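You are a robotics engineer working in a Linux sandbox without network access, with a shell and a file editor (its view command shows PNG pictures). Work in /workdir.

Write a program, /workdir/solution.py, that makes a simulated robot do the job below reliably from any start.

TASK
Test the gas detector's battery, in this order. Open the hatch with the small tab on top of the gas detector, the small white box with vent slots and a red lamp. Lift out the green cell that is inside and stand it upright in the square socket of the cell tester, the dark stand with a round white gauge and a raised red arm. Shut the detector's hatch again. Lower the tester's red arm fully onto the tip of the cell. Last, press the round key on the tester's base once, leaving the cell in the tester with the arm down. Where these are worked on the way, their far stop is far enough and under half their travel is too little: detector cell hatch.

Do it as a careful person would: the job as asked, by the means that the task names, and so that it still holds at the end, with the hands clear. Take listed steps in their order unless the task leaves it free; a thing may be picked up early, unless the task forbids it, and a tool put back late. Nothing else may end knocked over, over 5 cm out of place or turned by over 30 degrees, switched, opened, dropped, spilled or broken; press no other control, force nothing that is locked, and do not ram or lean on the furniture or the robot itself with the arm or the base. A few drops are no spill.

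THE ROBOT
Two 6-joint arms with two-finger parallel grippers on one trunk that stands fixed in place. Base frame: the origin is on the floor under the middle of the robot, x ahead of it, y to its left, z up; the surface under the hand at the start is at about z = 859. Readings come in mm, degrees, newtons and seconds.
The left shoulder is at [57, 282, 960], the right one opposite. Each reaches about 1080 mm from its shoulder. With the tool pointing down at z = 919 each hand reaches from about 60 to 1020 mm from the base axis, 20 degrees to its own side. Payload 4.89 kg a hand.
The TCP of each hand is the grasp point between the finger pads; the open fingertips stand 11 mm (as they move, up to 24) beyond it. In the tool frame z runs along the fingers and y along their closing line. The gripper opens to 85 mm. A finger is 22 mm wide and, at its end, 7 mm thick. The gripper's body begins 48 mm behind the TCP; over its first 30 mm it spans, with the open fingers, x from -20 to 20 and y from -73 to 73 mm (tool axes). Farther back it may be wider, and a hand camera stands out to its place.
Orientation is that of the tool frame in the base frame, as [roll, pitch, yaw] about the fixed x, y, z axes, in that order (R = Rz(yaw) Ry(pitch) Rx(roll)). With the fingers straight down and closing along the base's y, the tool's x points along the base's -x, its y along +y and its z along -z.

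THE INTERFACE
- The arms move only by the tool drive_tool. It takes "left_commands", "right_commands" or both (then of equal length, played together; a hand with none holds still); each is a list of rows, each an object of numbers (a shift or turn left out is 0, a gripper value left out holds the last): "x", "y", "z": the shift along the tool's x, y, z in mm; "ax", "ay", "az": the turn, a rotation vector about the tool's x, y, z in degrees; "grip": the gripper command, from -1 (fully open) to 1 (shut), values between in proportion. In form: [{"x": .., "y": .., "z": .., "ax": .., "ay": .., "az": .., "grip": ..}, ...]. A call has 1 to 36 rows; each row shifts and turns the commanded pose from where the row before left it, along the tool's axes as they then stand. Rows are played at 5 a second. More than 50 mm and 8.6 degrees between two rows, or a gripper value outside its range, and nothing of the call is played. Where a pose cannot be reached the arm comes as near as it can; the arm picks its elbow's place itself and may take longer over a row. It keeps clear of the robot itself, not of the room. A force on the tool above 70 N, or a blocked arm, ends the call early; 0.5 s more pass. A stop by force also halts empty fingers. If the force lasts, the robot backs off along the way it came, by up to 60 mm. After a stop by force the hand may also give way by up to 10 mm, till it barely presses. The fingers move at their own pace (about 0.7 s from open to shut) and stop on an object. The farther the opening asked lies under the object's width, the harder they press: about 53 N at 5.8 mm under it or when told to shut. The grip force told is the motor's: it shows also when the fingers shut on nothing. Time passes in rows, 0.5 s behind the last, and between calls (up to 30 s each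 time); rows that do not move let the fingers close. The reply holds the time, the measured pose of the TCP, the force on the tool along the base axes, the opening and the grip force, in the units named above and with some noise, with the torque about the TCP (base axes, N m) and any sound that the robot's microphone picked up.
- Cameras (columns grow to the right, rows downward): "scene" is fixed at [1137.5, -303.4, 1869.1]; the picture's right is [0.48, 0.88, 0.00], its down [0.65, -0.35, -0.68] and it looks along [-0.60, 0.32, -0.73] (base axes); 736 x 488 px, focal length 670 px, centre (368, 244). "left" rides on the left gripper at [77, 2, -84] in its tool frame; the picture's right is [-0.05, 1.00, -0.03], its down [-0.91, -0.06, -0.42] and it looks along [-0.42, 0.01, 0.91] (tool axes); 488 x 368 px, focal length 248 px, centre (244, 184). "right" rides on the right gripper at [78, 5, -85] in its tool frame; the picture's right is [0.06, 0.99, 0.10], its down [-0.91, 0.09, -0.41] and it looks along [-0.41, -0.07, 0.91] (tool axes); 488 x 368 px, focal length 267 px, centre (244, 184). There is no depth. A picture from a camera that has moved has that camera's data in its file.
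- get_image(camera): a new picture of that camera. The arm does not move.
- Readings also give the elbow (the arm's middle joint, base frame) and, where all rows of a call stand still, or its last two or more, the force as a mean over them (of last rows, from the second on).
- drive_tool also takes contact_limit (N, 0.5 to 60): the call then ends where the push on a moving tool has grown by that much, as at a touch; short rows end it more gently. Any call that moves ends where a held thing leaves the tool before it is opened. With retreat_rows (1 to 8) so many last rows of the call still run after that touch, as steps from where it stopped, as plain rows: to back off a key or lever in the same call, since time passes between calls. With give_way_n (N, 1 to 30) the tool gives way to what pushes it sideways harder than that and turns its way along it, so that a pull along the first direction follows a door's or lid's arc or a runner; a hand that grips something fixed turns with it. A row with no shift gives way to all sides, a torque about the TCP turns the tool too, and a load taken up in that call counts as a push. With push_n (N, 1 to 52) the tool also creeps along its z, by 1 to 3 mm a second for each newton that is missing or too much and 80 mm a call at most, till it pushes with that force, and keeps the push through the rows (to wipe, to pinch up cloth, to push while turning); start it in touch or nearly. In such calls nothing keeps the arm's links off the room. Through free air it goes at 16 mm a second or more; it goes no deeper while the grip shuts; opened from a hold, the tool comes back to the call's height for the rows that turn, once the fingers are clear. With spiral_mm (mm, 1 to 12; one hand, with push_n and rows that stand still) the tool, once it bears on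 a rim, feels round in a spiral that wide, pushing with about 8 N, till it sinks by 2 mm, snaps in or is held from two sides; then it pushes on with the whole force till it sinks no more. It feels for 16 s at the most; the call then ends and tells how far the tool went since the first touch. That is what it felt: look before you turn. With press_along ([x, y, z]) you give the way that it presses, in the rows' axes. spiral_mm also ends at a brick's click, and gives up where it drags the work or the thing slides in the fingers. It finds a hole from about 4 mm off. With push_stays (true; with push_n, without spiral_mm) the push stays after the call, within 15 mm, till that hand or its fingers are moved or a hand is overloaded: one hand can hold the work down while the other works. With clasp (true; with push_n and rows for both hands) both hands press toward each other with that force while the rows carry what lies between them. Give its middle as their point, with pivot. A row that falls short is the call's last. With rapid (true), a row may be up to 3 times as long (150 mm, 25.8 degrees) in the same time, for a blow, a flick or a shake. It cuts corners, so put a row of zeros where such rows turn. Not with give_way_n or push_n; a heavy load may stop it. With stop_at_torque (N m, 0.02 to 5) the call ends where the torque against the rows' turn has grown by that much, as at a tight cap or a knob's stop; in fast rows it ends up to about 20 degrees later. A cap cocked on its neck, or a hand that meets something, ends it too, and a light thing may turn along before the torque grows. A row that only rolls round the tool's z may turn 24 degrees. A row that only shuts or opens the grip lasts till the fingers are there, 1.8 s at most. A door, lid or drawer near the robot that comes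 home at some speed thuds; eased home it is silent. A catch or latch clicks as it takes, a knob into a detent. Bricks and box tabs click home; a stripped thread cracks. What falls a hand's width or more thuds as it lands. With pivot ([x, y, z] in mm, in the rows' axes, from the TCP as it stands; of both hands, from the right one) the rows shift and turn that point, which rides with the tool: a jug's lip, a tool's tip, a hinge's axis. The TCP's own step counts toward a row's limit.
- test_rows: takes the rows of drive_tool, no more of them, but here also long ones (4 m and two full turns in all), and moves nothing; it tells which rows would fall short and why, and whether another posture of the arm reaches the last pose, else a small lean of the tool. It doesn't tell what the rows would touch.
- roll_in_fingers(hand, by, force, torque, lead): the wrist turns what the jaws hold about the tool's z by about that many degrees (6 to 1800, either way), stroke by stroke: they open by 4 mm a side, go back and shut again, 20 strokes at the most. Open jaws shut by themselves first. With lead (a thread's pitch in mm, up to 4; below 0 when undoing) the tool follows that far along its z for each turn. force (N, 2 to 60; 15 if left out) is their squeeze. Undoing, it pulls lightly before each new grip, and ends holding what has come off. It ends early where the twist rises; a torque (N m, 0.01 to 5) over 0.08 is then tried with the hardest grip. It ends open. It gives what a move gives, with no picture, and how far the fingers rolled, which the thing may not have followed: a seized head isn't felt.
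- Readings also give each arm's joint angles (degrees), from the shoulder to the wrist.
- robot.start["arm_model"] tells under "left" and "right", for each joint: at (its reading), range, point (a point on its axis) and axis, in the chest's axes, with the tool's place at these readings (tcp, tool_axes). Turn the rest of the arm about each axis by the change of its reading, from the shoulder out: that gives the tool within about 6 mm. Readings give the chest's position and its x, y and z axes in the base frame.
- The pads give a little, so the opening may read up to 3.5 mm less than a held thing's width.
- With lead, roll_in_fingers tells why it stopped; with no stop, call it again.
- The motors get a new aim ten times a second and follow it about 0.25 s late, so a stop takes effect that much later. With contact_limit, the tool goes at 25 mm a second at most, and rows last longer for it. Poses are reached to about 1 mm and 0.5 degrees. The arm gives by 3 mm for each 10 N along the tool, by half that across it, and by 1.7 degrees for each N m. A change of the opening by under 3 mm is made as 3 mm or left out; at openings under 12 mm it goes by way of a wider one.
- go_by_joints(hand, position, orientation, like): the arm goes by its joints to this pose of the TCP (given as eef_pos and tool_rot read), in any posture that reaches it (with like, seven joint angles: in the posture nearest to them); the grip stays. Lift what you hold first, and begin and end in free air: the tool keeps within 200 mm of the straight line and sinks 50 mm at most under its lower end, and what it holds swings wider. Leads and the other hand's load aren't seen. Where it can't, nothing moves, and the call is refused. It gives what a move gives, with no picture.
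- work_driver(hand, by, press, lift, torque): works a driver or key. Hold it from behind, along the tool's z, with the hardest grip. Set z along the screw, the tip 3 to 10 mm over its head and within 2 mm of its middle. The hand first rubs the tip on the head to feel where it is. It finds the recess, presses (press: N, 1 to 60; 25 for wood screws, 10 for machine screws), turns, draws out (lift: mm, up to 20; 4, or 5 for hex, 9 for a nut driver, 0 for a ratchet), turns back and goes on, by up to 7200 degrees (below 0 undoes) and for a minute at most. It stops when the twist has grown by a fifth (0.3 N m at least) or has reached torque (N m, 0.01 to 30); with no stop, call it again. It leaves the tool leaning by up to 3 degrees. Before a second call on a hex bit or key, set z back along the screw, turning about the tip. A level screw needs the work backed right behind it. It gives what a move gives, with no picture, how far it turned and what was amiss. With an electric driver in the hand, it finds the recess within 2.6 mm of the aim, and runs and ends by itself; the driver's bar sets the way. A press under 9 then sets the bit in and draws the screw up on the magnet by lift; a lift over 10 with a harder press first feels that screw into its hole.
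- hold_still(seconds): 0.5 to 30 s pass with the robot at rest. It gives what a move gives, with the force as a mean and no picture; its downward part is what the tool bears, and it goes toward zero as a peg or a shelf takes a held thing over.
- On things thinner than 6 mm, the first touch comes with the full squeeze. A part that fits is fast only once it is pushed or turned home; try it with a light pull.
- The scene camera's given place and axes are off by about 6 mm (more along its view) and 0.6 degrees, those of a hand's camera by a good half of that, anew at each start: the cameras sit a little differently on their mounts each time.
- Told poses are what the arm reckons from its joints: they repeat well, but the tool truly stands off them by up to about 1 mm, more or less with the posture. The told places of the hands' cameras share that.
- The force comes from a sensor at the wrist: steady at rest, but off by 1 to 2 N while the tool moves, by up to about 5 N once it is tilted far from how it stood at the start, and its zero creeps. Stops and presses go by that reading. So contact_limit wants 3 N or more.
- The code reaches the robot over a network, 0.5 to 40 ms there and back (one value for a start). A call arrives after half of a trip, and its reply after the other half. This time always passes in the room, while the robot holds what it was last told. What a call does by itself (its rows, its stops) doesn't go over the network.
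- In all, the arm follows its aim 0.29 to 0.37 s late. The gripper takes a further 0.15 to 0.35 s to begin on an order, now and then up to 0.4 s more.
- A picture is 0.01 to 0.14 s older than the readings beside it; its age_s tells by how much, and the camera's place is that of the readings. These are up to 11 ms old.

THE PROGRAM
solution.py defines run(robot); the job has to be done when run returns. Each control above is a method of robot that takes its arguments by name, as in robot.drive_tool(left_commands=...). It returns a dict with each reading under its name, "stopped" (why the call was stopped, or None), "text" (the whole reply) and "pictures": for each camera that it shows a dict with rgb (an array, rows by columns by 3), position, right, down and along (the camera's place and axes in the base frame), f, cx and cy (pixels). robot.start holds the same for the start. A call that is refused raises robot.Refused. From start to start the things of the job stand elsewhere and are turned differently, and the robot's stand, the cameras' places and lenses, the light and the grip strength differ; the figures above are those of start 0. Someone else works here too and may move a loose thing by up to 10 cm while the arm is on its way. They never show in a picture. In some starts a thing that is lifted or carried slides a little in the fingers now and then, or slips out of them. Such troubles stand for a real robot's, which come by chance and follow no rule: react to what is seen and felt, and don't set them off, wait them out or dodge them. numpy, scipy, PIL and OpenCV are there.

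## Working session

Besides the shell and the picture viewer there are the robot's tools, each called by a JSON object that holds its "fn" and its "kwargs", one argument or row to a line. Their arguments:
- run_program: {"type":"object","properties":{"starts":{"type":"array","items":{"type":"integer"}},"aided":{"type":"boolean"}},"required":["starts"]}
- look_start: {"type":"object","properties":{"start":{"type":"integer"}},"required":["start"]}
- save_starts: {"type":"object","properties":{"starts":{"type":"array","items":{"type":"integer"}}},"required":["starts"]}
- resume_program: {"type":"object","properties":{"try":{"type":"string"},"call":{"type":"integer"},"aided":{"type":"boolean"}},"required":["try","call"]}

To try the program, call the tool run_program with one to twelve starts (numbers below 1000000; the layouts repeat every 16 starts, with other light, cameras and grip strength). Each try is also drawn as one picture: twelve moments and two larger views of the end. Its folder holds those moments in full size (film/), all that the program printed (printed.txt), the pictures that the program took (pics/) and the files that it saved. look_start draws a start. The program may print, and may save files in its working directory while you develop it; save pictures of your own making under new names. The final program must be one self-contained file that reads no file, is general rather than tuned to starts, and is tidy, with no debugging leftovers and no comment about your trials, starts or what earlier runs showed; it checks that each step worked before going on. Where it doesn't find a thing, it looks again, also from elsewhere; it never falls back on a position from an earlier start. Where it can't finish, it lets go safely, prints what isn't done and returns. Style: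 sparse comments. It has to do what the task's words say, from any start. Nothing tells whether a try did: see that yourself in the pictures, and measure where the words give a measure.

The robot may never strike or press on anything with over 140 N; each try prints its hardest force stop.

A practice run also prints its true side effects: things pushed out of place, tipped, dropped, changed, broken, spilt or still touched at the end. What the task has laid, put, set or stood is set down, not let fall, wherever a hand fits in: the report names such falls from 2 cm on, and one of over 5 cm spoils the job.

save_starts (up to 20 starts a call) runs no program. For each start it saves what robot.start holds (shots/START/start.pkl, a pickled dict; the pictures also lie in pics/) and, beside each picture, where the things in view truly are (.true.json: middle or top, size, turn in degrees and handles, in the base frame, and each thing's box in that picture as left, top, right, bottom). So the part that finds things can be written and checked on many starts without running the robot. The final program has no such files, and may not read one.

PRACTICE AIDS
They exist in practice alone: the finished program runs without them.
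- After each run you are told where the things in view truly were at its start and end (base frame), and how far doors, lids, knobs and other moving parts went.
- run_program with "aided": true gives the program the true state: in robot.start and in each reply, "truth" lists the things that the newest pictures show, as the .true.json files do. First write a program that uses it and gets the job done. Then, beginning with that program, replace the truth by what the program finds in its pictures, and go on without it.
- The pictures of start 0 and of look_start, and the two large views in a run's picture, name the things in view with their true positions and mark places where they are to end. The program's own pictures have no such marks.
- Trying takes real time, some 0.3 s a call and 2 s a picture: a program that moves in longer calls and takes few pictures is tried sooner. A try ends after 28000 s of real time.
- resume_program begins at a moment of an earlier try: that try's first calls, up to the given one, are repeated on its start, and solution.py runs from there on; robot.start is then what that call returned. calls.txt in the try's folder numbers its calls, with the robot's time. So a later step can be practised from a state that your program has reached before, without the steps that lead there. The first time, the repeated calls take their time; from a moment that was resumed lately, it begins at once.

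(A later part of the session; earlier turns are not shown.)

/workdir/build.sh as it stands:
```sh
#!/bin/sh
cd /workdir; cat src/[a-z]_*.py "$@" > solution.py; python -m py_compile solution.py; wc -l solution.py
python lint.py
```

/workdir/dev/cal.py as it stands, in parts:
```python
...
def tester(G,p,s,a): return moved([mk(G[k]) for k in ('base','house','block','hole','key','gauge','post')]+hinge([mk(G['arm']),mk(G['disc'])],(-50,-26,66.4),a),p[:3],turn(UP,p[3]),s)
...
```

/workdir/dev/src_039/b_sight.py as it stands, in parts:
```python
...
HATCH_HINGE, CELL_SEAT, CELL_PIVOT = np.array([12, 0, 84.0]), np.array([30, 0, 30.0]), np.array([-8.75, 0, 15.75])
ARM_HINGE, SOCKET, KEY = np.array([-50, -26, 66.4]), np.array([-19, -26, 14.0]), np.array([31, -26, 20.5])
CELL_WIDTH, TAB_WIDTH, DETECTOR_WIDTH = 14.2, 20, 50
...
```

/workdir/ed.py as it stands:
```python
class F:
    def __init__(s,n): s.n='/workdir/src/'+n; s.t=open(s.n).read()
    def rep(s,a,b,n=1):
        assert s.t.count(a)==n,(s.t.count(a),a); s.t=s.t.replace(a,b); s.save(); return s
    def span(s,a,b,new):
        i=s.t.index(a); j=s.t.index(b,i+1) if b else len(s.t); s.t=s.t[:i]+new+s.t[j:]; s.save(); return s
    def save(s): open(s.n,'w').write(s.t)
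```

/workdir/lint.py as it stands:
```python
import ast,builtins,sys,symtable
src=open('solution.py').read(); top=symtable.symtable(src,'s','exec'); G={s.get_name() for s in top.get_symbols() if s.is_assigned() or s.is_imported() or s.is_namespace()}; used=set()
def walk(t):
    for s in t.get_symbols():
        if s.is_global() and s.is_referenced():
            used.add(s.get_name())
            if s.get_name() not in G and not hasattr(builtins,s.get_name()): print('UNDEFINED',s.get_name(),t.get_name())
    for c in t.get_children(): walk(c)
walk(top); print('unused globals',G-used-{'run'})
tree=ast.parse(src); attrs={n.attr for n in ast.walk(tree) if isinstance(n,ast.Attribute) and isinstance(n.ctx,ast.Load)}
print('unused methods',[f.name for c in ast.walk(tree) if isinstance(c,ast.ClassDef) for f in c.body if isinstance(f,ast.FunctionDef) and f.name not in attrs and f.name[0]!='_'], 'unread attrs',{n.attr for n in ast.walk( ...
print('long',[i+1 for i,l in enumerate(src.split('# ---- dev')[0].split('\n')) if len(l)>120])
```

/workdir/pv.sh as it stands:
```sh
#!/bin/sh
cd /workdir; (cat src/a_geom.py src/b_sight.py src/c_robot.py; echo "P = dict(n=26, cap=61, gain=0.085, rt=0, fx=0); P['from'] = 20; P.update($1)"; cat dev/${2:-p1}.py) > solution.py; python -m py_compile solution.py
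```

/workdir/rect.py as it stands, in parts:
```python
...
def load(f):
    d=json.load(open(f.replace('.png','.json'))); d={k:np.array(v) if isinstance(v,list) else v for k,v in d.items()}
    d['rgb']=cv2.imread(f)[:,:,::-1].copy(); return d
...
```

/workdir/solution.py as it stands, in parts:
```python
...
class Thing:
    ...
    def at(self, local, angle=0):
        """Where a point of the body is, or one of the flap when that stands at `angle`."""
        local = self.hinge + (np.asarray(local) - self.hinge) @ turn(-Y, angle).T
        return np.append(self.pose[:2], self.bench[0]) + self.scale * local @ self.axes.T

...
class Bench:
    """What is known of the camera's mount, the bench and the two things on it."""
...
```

{"fn": "run_program", "kwargs": {
  "starts": [200,202,203,204,205],
  "aided": true
}}

```text
start 200: the program ran to its end; ended at 285 s after 237 calls; force stops 0; side effects: none; picture: runs/049_start200/film.png
truly, at the start (base frame, mm): detector cell hatch middle [394.0, 16.0, 829.0], turned to -0.0 degrees (shut 0.0, open 130.0); tester bay top [425.0, -124.0, 772.0], turned -97.0 degrees; tester contact arm middle [430.0, -86.0, 844.0], turned to 112.4 degrees (shut 0.0, open 120.0); cell test key middle [419.0, -171.0, 775.0], slid to -0.0 (shut 0.0, open 3.0); door key card middle [586.0, -457.0, 758.0], turned -85.0 degrees; door key card middle [525.0, -459.0, 758.0], turned -89.0 degrees; ink pad middle [587.0, 105.0, 763.0], turned -84.0 degrees; door key card middle [650.0, -455.0, 758.0], turned -87.0 degrees; wrapped lavender soap middle [590.0, -555.0, 766.0], turned -85.0 degrees; wrapped lavender soap middle [531.0, -557.0, 766.0], turned 94.0 degrees; card write key middle [777.0, -454.0,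 794.0], slid to -0.0 (shut 0.0, open 3.0); detector test key middle [398.0, 73.0, 841.0], slid to -0.0 (shut 0.0, open 3.0); guest shower gel bottle middle [583.0, -615.0, 794.0], turned -85.0 degrees; guest shower gel bottle middle [534.0, -616.0, 794.0], turned -88.0 degrees; cleaned stamp middle [505.0, 18.0, 790.0], turned -91.0 degrees; dental kit box middle [650.0, -609.0, 767.0], turned -88.0 degrees
truly, at the end (base frame, mm): detector cell hatch middle [393.0, 15.0, 829.0], turned to -0.0 degrees (shut 0.0, open 130.0); rechargeable cell middle [426.0, -124.0, 795.0], turned 5.0 degrees; tester bay top [426.0, -125.0, 772.0], turned -98.0 degrees; tester contact arm middle [427.0, -119.0, 822.0], turned to -0.0 degrees (shut 0.0, open 120.0); cell test key middle [420.0, -171.0, 775.0], slid to -0.0 (shut 0.0, open 3.0); cell tester middle [447.0, -146.0, 803.0], turned -98.0 degrees; detector test key middle [397.0, 72.0, 841.0], slid to -0.0 (shut 0.0, open 3.0); gas detector middle [396.0, 51.0, 798.0], turned -94.0 degrees; changeover card middle [532.0, -81.0, 758.0], turned -84.0 degrees; cleaned stamp middle [505.0, 18.0, 790.0], turned -91.0 degrees; shampoo drawer middle [437.0, -72.0, 622.0], slid to 0.0 (shut 0.0, open 356.0); ink pad middle [587.0, 105.0, 763.0], turned -84.0 degrees; cotton guest napkin middle [685.0, 678.0, 809.0], its own corners [[823.0, 519.0, 809.0], [804.0, 839.0, 811.0], [556.0, 832.0, 810.0], [575.0, 511.0, 810.0]], 100% lying open; door key card middle [525.0, -459.0, 758.0], turned -89.0 degrees; door key card middle [586.0, -457.0, 758.0], turned -85.0 degrees; charger contact bar middle [802.0, -209.0, 824.0], turned to -0.0 degrees (shut 0.0, open 110.0)
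truly, parts that move: detector cell hatch turns from 0 (shut) to 130 (open) degrees: -0 at the start, -0 to 130 on the way, -0 at the end; tester contact arm turns from 0 (shut) to 120 (open) degrees: 112.4 at the start, -0 to 112.4 on the way, -0 at the end; cell test key slides from 0 (shut) to 3 (open) mm: -0 at the start, -0 to 2.8 on the way, -0 at the end; card write key slides from 0 (shut) to 3 (open) mm: -0 at the start, -0 to -0 on the way, -0 at the end; detector test key slides from 0 (shut) to 3 (open) mm: -0 at the start, -0 to -0 on the way, -0 at the end; shampoo drawer slides from 0 (shut) to 356 (open) mm: 0 at the start, 0 to 0 on the way, 0 at the end; charger contact bar turns from 0 (shut) to 110 (open) degrees: -0 at the start, -0 to -0 on the way, -0 at the end; soaps drawer slides from 0 (shut) to 356 (open) mm: 0 at the start, 0 to 0 on the way, 0 at the end
fault ('slide', 5)
dab [-0.4  0.5 23. ] 0.82 [0. 0.]; dab [-0.1  1.7 22.9] 0.83 [0. 0.]; dab [ 0.2 -1.3 23. ] 0.82 [0. 0.]; dab [ 1.9 -0.1 22.8] 0.80 [0. 0.]; dab [-1.8  0.1 22.8] 0.81 [0. 0.]; dab [-1.6  4.6 22.9] 0.81 [0. 0.]; dab [ 0.7 -3.9  0.2] 0.73 [0. 0.]; The cell has been tested.

start 202: the program ran to its end; ended at 407 s after 380 calls; force stops 0; side effects: none; picture: runs/049_start202/film.png
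truly, at the start (base frame, mm): detector cell hatch middle [445.0, 78.0, 861.0], turned to -0.0 degrees (shut 0.0, open 130.0); tester bay top [489.0, -79.0, 804.0], turned -74.0 degrees; tester contact arm middle [478.0, -40.0, 874.0], turned to 120.0 degrees (shut 0.0, open 120.0); cell test key middle [502.0, -124.0, 807.0], slid to -0.0 (shut 0.0, open 3.0); ink pad middle [656.0, 164.0, 796.0], turned -81.0 degrees; detector test key middle [458.0, 134.0, 873.0], slid to -0.0 (shut 0.0, open 3.0); cell tester middle [517.0, -90.0, 835.0], turned -74.0 degrees; cleaned stamp middle [574.0, 73.0, 822.0], turned -88.0 degrees; gas detector middle [453.0, 114.0, 830.0], turned -103.0 degrees; changeover card middle [606.0, -23.0, 791.0], turned -80.0 degrees; door key card middle [623.0, -396.0, 791.0], turned -85.0 degrees; door key card middle [684.0, -390.0, 791.0], turned -82.0 degrees
truly, at the end (base frame, mm): detector cell hatch middle [444.0, 76.0, 861.0], turned to -0.0 degrees (shut 0.0, open 130.0); rechargeable cell middle [489.0, -79.0, 827.0], turned 41.0 degrees; tester bay top [489.0, -79.0, 804.0], turned -74.0 degrees; tester contact arm middle [488.0, -74.0, 854.0], turned to -0.0 degrees (shut 0.0, open 120.0); cell test key middle [502.0, -125.0, 807.0], slid to -0.0 (shut 0.0, open 3.0); cell tester middle [517.0, -90.0, 835.0], turned -74.0 degrees; changeover card middle [606.0, -23.0, 791.0], turned -80.0 degrees; detector test key middle [457.0, 132.0, 873.0], slid to -0.0 (shut 0.0, open 3.0); gas detector middle [453.0, 112.0, 830.0], turned -103.0 degrees; cleaned stamp middle [574.0, 73.0, 822.0], turned -88.0 degrees; door key card middle [623.0, -396.0, 791.0], turned -85.0 degrees; ink pad middle [656.0, 164.0, 796.0], turned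 -81.0 degrees; door key card middle [684.0, -390.0, 791.0], turned -82.0 degrees
truly, parts that move: detector cell hatch turns from 0 (shut) to 130 (open) degrees: -0 at the start, -0 to 130 on the way, -0 at the end; tester contact arm turns from 0 (shut) to 120 (open) degrees: 120 at the start, -0 to 120 on the way, -0 at the end; cell test key slides from 0 (shut) to 3 (open) mm: -0 at the start, -0 to 2.8 on the way, -0 at the end; detector test key slides from 0 (shut) to 3 (open) mm: -0 at the start, -0 to -0 on the way, -0 at the end; charger contact bar turns from 0 (shut) to 110 (open) degrees: -0 at the start, -0 to -0 on the way, -0 at the end; soaps drawer slides from 0 (shut) to 375 (open) mm: 0 at the start, 0 to 0 on the way, 0 at the end
fault ('slide', -7)
dab [-0.1  0.3 22.5] 0.80 [0. 0.]; dab [-0.9  1.8 22.3] 0.81 [0. 0.]; dab [ 0.9 -1.7 22.3] 0.79 [0. 0.]; dab [ 1.5  0.4 22.3] 0.79 [0. 0.]; dab [-1.8  0.1 22.3] 0.79 [0. 0.]; dab [-0.6  3.9 21.9] 0.81 [0. 0.]; dab [ 0.7 -3.7 22.4] 0.77 [0. 0.]; dab [ 1.3  2.3 22.1] 0.81 [0. 0.]; dab [-2.4  1.8 21.8] 0.80 [0. 0.]; dab [ 2.5 -0.9 22.2] 0.78 [0. 0.]; dab [-1.6 -2.4 22.1] 0.77 [0. 0.]; dab [ 1.3  4.3 22. ] 0.80 [0. 0.]; dab [-2.8  4.5 21.5] 0.82 [0. 0.]; dab [ 2.4 -3.2 22.1] 0.75 [0. 0.]; dab [-0.7 -3.9 22.2] 0.77 [0. 0.]; dab [-1.4  6.4 21. ] 0.83 [0. 0.]; dab [ 1.6 -4.9 22. ] 0.78 [0. 0.]; dab [ 0.7  6.7 21.3] 0.79 [0. 0.]; dab [-3.4  5.7 20.9] 0.82 [0. 0.]; dab [ 3.5 -4.8 22.2] 0.77 [0. 0.]; dab [-0.5 -5.2 21.9] 0.78 [0. 0.]; dab [-1.6  8.6 20.2] 0.82 [0. 0.]; dab [ 1.4 -7.1 21.9] 0.77 [0. 0.]; dab [-0.2  8.9 21.1] 0.80 [0. 0.]; dab [-3.6  7.2 20.2] 0.80 [0. 0.]; dab [ 3.7 -6.6 21.6] 0.75 [0. 0.]; dab [-0.2 -7.5 21.5] 0.79 [0. 0.]; Looking again: the cell did not go into the socket.
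dab [ 0.1  0.3 -0.3] 0.73 [0. 0.]; The cell has been tested.

start 203: the program ran to its end; ended at 330 s after 264 calls; force stops 0; side effects: none; picture: runs/049_start203/film.png
truly, at the start (base frame, mm): detector cell hatch middle [458.0, 98.0, 968.0], turned to -0.0 degrees (shut 0.0, open 130.0); tester bay top [469.0, -72.0, 902.0], turned -95.0 degrees; tester contact arm middle [473.0, -26.0, 983.0], turned to 120.0 degrees (shut 0.0, open 120.0); cell test key middle [464.0, -126.0, 907.0], slid to -0.0 (shut 0.0, open 3.0); detector test key middle [466.0, 163.0, 982.0], slid to -0.0 (shut 0.0, open 3.0); cell tester middle [495.0, -95.0, 939.0], turned -95.0 degrees; gas detector middle [463.0, 140.0, 933.0], turned -97.0 degrees; changeover card middle [611.0, -29.0, 888.0], turned -83.0 degrees; cleaned stamp middle [582.0, 82.0, 924.0], turned -91.0 degrees; ink pad middle [677.0, 180.0, 894.0], turned -84.0 degrees; door key card middle [605.0, -455.0, 888.0], turned -89.0 degrees; door key card middle [675.0, -453.0, 888.0], turned -85.0 degrees; door key card middle [749.0, -450.0, 888.0], turned -87.0 degrees
truly, at the end (base frame, mm): detector cell hatch middle [456.0, 96.0, 968.0], turned to -0.0 degrees (shut 0.0, open 130.0); rechargeable cell middle [469.0, -71.0, 930.0], turned 7.0 degrees; tester bay top [468.0, -72.0, 903.0], turned -95.0 degrees; tester contact arm middle [469.0, -65.0, 960.0], turned to -0.0 degrees (shut 0.0, open 120.0); cell test key middle [464.0, -126.0, 907.0], slid to -0.0 (shut 0.0, open 3.0); cell tester middle [494.0, -95.0, 939.0], turned -95.0 degrees; detector test key middle [465.0, 161.0, 982.0], slid to -0.0 (shut 0.0, open 3.0); gas detector middle [462.0, 137.0, 933.0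], turned -97.0 degrees; changeover card middle [611.0, -29.0, 888.0], turned -83.0 degrees; cleaned stamp middle [582.0, 82.0, 924.0], turned -91.0 degrees; ink pad middle [677.0, 180.0, 894.0], turned -84.0 degrees
truly, parts that move: detector cell hatch turns from 0 (shut) to 130 (open) degrees: -0 at the start, -0 to 130 on the way, -0 at the end; tester contact arm turns from 0 (shut) to 120 (open) degrees: 120 at the start, -0 to 120 on the way, -0 at the end; cell test key slides from 0 (shut) to 3 (open) mm: -0 at the start, -0 to 3.2 on the way, -0 at the end; detector test key slides from 0 (shut) to 3 (open) mm: -0 at the start, -0 to -0 on the way, -0 at the end
fault ('late', (-14, 20, 0))
dab [-0.4  0.6 26. ] 0.55 [16. 12.]; Looking again: the cell tester has been moved.
dab [-0.3 -0.1 25.8] 0.79 [0. 0.]; dab [-1.   2.5  0.2] 0.74 [0. 0.]; The cell has been tested.

start 204: the program ran to its end; ended at 310 s after 283 calls; force stops 0; side effects: none; picture: runs/049_start204/film.png
truly, at the start (base frame, mm): detector cell hatch middle [436.0, 82.0, 949.0], turned to -0.0 degrees (shut 0.0, open 130.0); tester bay top [427.0, -71.0, 890.0], turned -83.0 degrees; tester contact arm middle [422.0, -31.0, 963.0], turned to 115.4 degrees (shut 0.0, open 120.0); cell test key middle [432.0, -118.0, 894.0], slid to -0.0 (shut 0.0, open 3.0); cell tester middle [453.0, -86.0, 923.0], turned -83.0 degrees; detector test key middle [450.0, 139.0, 961.0], slid to -0.0 (shut 0.0, open 3.0); changeover card middle [565.0, -20.0, 877.0], turned -87.0 degrees; door key card middle [534.0, -411.0, 878.0], turned -93.0 degrees; door key card middle [597.0, -414.0, 878.0], turned -89.0 degrees; gas detector middle [445.0, 118.0, 917.0],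 turned -104.0 degrees; door key card middle [659.0, -416.0, 878.0], turned -91.0 degrees; charger contact bar middle [827.0, -171.0, 944.0], turned to -0.0 degrees (shut 0.0, open 110.0); cleaned stamp middle [546.0, 84.0, 910.0], turned -95.0 degrees; ink pad middle [633.0, 169.0, 883.0], turned -88.0 degrees; wrapped lavender soap middle [593.0, -515.0, 901.0], turned -89.0 degrees; cell charger middle [830.0, -171.0, 896.0], turned -90.0 degrees
truly, at the end (base frame, mm): detector cell hatch middle [435.0, 79.0, 949.0], turned to -0.0 degrees (shut 0.0, open 130.0); rechargeable cell middle [433.0, -69.0, 915.0], turned 19.0 degrees; tester bay top [432.0, -68.0, 890.0], turned -84.0 degrees; tester contact arm middle [431.0, -62.0, 941.0], turned to -0.0 degrees (shut 0.0, open 120.0); cell test key middle [436.0, -116.0, 894.0], slid to -0.0 (shut 0.0, open 3.0); cell tester middle [458.0, -84.0, 923.0], turned -84.0 degrees; detector test key middle [449.0, 136.0, 961.0], slid to -0.0 (shut 0.0, open 3.0); gas detector middle [444.0, 115.0, 917.0], turned -104.0 degrees; changeover card middle [565.0, -20.0, 877.0], turned -87.0 degrees; cleaned stamp middle [546.0, 84.0, 910.0], turned -95.0 degrees; shampoo drawer middle [473.0, -5.0, 720.0], slid to 0.0 (shut 0.0, open 354.0); ink pad middle [633.0, 169.0, 883.0], turned -88.0 degrees; door key card middle [534.0, -411.0, 878.0], turned -93.0 degrees; door key card middle [597.0, -414.0, 878.0], turned -89.0 degrees
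truly, parts that move: detector cell hatch turns from 0 (shut) to 130 (open) degrees: -0 at the start, -0 to 130 on the way, -0 at the end; tester contact arm turns from 0 (shut) to 120 (open) degrees: 115.4 at the start, -0 to 115.7 on the way, -0 at the end; cell test key slides from 0 (shut) to 3 (open) mm: -0 at the start, -0 to 2.9 on the way, -0 at the end; detector test key slides from 0 (shut) to 3 (open) mm: -0 at the start, -0 to -0 on the way, -0 at the end; charger contact bar turns from 0 (shut) to 110 (open) degrees: -0 at the start, -0 to -0 on the way, -0 at the end; card write key slides from 0 (shut) to 3 (open) mm: -0 at the start, -0 to -0 on the way, -0 at the end; shampoo drawer slides from 0 (shut) to 354 (open) mm: 0 at the start, 0 to 0 on the way, 0 at the end; soaps drawer slides from 0 (shut) to 354 (open) mm: 0 at the start, 0 to 0 on the way, 0 at the end
fault ('slide', 13)
dab [ 0.   0.4 22.7] 0.85 [0. 0.]; dab [-0.9  2.9 22.8] 0.84 [0. 0.]; dab [ 0.7 -2.2 22.8] 0.81 [0. 0.]; dab [ 1.4  0.4 22.7] 0.83 [0. 0.]; dab [-1.6  0.3 22.6] 0.84 [0. 0.]; dab [-0.6  4.1 22.3] 0.80 [2. 0.]; dab [ 0.7 -4.2 22.7] 0.78 [2. 2.]; dab [ 2.1  2.7 22.6] 0.78 [2. 2.]; dab [-2.5  2.3 22.4] 0.80 [2. 2.]; dab [ 2.2 -1.6 22.5] 0.78 [2. 2.]; dab [-2.2 -2.6 22.4] 0.80 [4. 2.]; dab [ 1.5  4.4 22.5] 0.82 [4. 2.]; dab [-3.4  3.6 22.4] 0.84 [4. 2.]; dab [ 2.6 -3.5 22.2] 0.80 [4. 2.]; dab [-0.5 -4.3 22.3] 0.81 [4. 2.]; dab [-1.6  5.4 22.2] 0.84 [4. 2.]; dab [ 1.1 -5.4 -0.7] 0.74 [4. 2.]; The cell has been tested.

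start 205: the program ran to its end; ended at 282 s after 233 calls; force stops 0; side effects: none; picture: runs/049_start205/film.png
truly, at the start (base frame, mm): detector cell hatch middle [363.0, 130.0, 861.0], turned to -0.0 degrees (shut 0.0, open 130.0); tester bay top [381.0, 0.0, 805.0], turned -82.0 degrees; tester contact arm middle [376.0, 39.0, 874.0], turned to 115.8 degrees (shut 0.0, open 120.0); cell test key middle [387.0, -45.0, 808.0], slid to -0.0 (shut 0.0, open 3.0); charger contact bar middle [759.0, -91.0, 857.0], turned to -0.0 degrees (shut 0.0, open 110.0); cell charger middle [762.0, -91.0, 810.0], turned -87.0 degrees; cell tester middle [407.0, -14.0, 836.0], turned -82.0 degrees; card write key middle [732.0, -328.0, 828.0], slid to -0.0 (shut 0.0, open 3.0); cell charger plug middle [903.0, -58.0, 956.0], turned -87.0 degrees; door key card middle [610.0, -328.0, 792.0], turned -88.0 degrees; door key card middle [549.0, -329.0, 792.0], turned -86.0 degrees; key card coder middle [771.0, -275.0, 808.0], turned -87.0 degrees; ink pad middle [555.0, 216.0, 798.0], turned -85.0 degrees; key card coder plug middle [914.0, -261.0, 956.0], turned -87.0 degrees; changeover card middle [498.0, 37.0, 792.0], turned -84.0 degrees; door key card middle [489.0, -330.0, 792.0], turned -89.0 degrees
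truly, at the end (base frame, mm): detector cell hatch middle [362.0, 129.0, 861.0], turned to -0.0 degrees (shut 0.0, open 130.0); rechargeable cell middle [382.0, 1.0, 828.0], turned 19.0 degrees; tester bay top [382.0, 1.0, 805.0], turned -82.0 degrees; tester contact arm middle [381.0, 6.0, 854.0], turned to -0.0 degrees (shut 0.0, open 120.0); cell test key middle [388.0, -45.0, 808.0], slid to -0.0 (shut 0.0, open 3.0); cell tester middle [407.0, -14.0, 836.0], turned -82.0 degrees; detector test key middle [377.0, 183.0, 873.0], slid to -0.0 (shut 0.0, open 3.0); gas detector middle [372.0, 164.0, 831.0], turned -105.0 degrees; changeover card middle [498.0, 37.0, 792.0], turned -84.0 degrees; cleaned stamp middle [475.0, 132.0, 823.0], turned -92.0 degrees; ink pad middle [555.0, 216.0, 798.0], turned -85.0 degrees; door key card middle [489.0, -330.0, 792.0], turned -89.0 degrees; door key card middle [549.0, -329.0, 792.0], turned -86.0 degrees; charger contact bar middle [759.0, -91.0, 857.0], turned to -0.0 degrees (shut 0.0, open 110.0); cotton guest napkin middle [651.0, 783.0, 802.0], its own corners [[785.0, 626.0, 801.0], [769.0, 940.0, 803.0], [527.0, 936.0, 802.0], [542.0, 622.0, 802.0]], 100% lying open
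truly, parts that move: detector cell hatch turns from 0 (shut) to 130 (open) degrees: -0 at the start, -0 to 130 on the way, -0 at the end; tester contact arm turns from 0 (shut) to 120 (open) degrees: 115.8 at the start, -0 to 115.8 on the way, -0 at the end; cell test key slides from 0 (shut) to 3 (open) mm: -0 at the start, -0 to 2.8 on the way, -0 at the end; charger contact bar turns from 0 (shut) to 110 (open) degrees: -0 at the start, -0 to -0 on the way, -0 at the end; card write key slides from 0 (shut) to 3 (open) mm: -0 at the start, -0 to -0 on the way, -0 at the end; detector test key slides from 0 (shut) to 3 (open) mm: -0 at the start, -0 to -0 on the way, -0 at the end
fault ('late', (20, -45, 0))
Looking again: the right hand fell short of its goal (stopped in row 1 (right hand): the force on the tool changed by as much as was asked; the commanded pose now lies on the row's line, as far along as the tool got).
dab [-0.2  0.6  0.3] 0.76 [0. 0.]; Looking again: the right hand fell short of its goal (stopped in row 1 (right hand): the force on the tool changed by as much as was asked; the commanded pose now lies on the row's line, as far along as the tool got).
The cell has been tested.
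```

```bash
cd /workdir && ./build.sh >/dev/null; python - <<'EOF'
import pickle, glob, numpy as np
import solution as S
np.set_printoptions(precision=2, suppress=True)
A, B, seen = [], [], set()
for f in sorted(glob.glob("runs/0[2-4]*/data.pkl"))[::-1]:
    s = f.split("start")[1].split("/")[0]
    if f.split("/")[1][:3] in ("028", "029", "030", "049") or s in seen: continue
    try: data = pickle.load(open(f, "rb"))
    except Exception: continue
    for d in data:
        if "insert_cell/glance" in d.get("tag", "") and d.get("held") and "rechargeable cell" in d["truth"]:
            b = S.Bench(); b.state[:] = d["state"]
            foot = d["p"] + d["R"] @ d["held"][0]
            c = np.array(d["truth"]["rechargeable cell"]["centre"]); t = d["truth"]["tester bay"]
            bay = np.array(t.get("top") or t.get("centre"))
            if np.linalg.norm((c - foot)[:2]) < 8:
                A.append((c - foot) @ b.tester.axes); B.append((bay - b.tester.at(S.SOCKET)) @ b.tester.axes); seen.add(s)
                print(f.split("/")[1], A[-1][:2], B[-1][:2], (B[-1] - A[-1])[:2])
            break
A, B = np.array(A), np.array(B)
print("cell", A.mean(0), A.std(0), "socket", B.mean(0), B.std(0), "needed", (B - A).mean(0), (B - A).std(0))
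EOF
```

```text
048_start650001 [-0.56  0.29] [-0.42  0.43] [0.13 0.14]
048_start31250 [0.97 0.62] [1.02 0.28] [ 0.04 -0.34]
048_start18503 [-0.6  -0.08] [-0.93  0.3 ] [-0.33  0.38]
048_start143 [0.04 1.26] [0.35 2.31] [0.31 1.05]
048_start141 [ 0.23 -0.25] [0.19 0.4 ] [-0.05  0.65]
048_start135 [-0.12  0.83] [-0.49  0.35] [-0.37 -0.48]
045_start203 [0.25 0.56] [-0.26  0.46] [-0.51 -0.1 ]
045_start201 [0.78 0.52] [0.24 1.43] [-0.54  0.91]
045_start134 [0.84 1.29] [0.84 1.6 ] [-0.    0.31]
045_start131 [ 0.54 -0.67] [ 0.5  -0.28] [-0.04  0.39]
044_start236 [-0.47 -0.18] [0.6  0.19] [1.07 0.37]
044_start15 [-0.19  0.31] [-0.34  0.84] [-0.14  0.53]
038_start83206 [0.88 0.35] [0.63 1.43] [-0.25  1.08]
038_start48 [0.59 0.53] [ 0.93 -0.07] [ 0.34 -0.6 ]
033_start901122 [0.39 0.31] [0.36 0.66] [-0.04  0.35]
033_start4327 [-0.94  0.52] [-0.14  0.4 ] [ 0.8  -0.12]Traceback (most recent call last):
  File "<stdin>", line 11, in <module>
ValueError: The truth value of an array with more than one element is ambiguous. Use a.any() or a.all()
```

```bash
cd /workdir && python - <<'EOF'
from ed import F
F('b_sight.py').rep("np.array([-19, -26, 14.0])", "np.array([-19, -25.6, 14])")
EOF
./build.sh && cp solution.py dev/solution_050.py && cp -r src dev/src_050 && grep -nE "pickle|open\(|truth|import " solution.py; md5sum solution.py
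```

```text
1141 solution.py
unused globals set()
unused methods [] unread attrs set()
long []
2:from collections import namedtuple
3:from itertools import combinations, product
5:import cv2
6:import numpy as np
7:from scipy.spatial.transform import Rotation
f99e9bf8d07da2d652c68de4290333b4  solution.py
```

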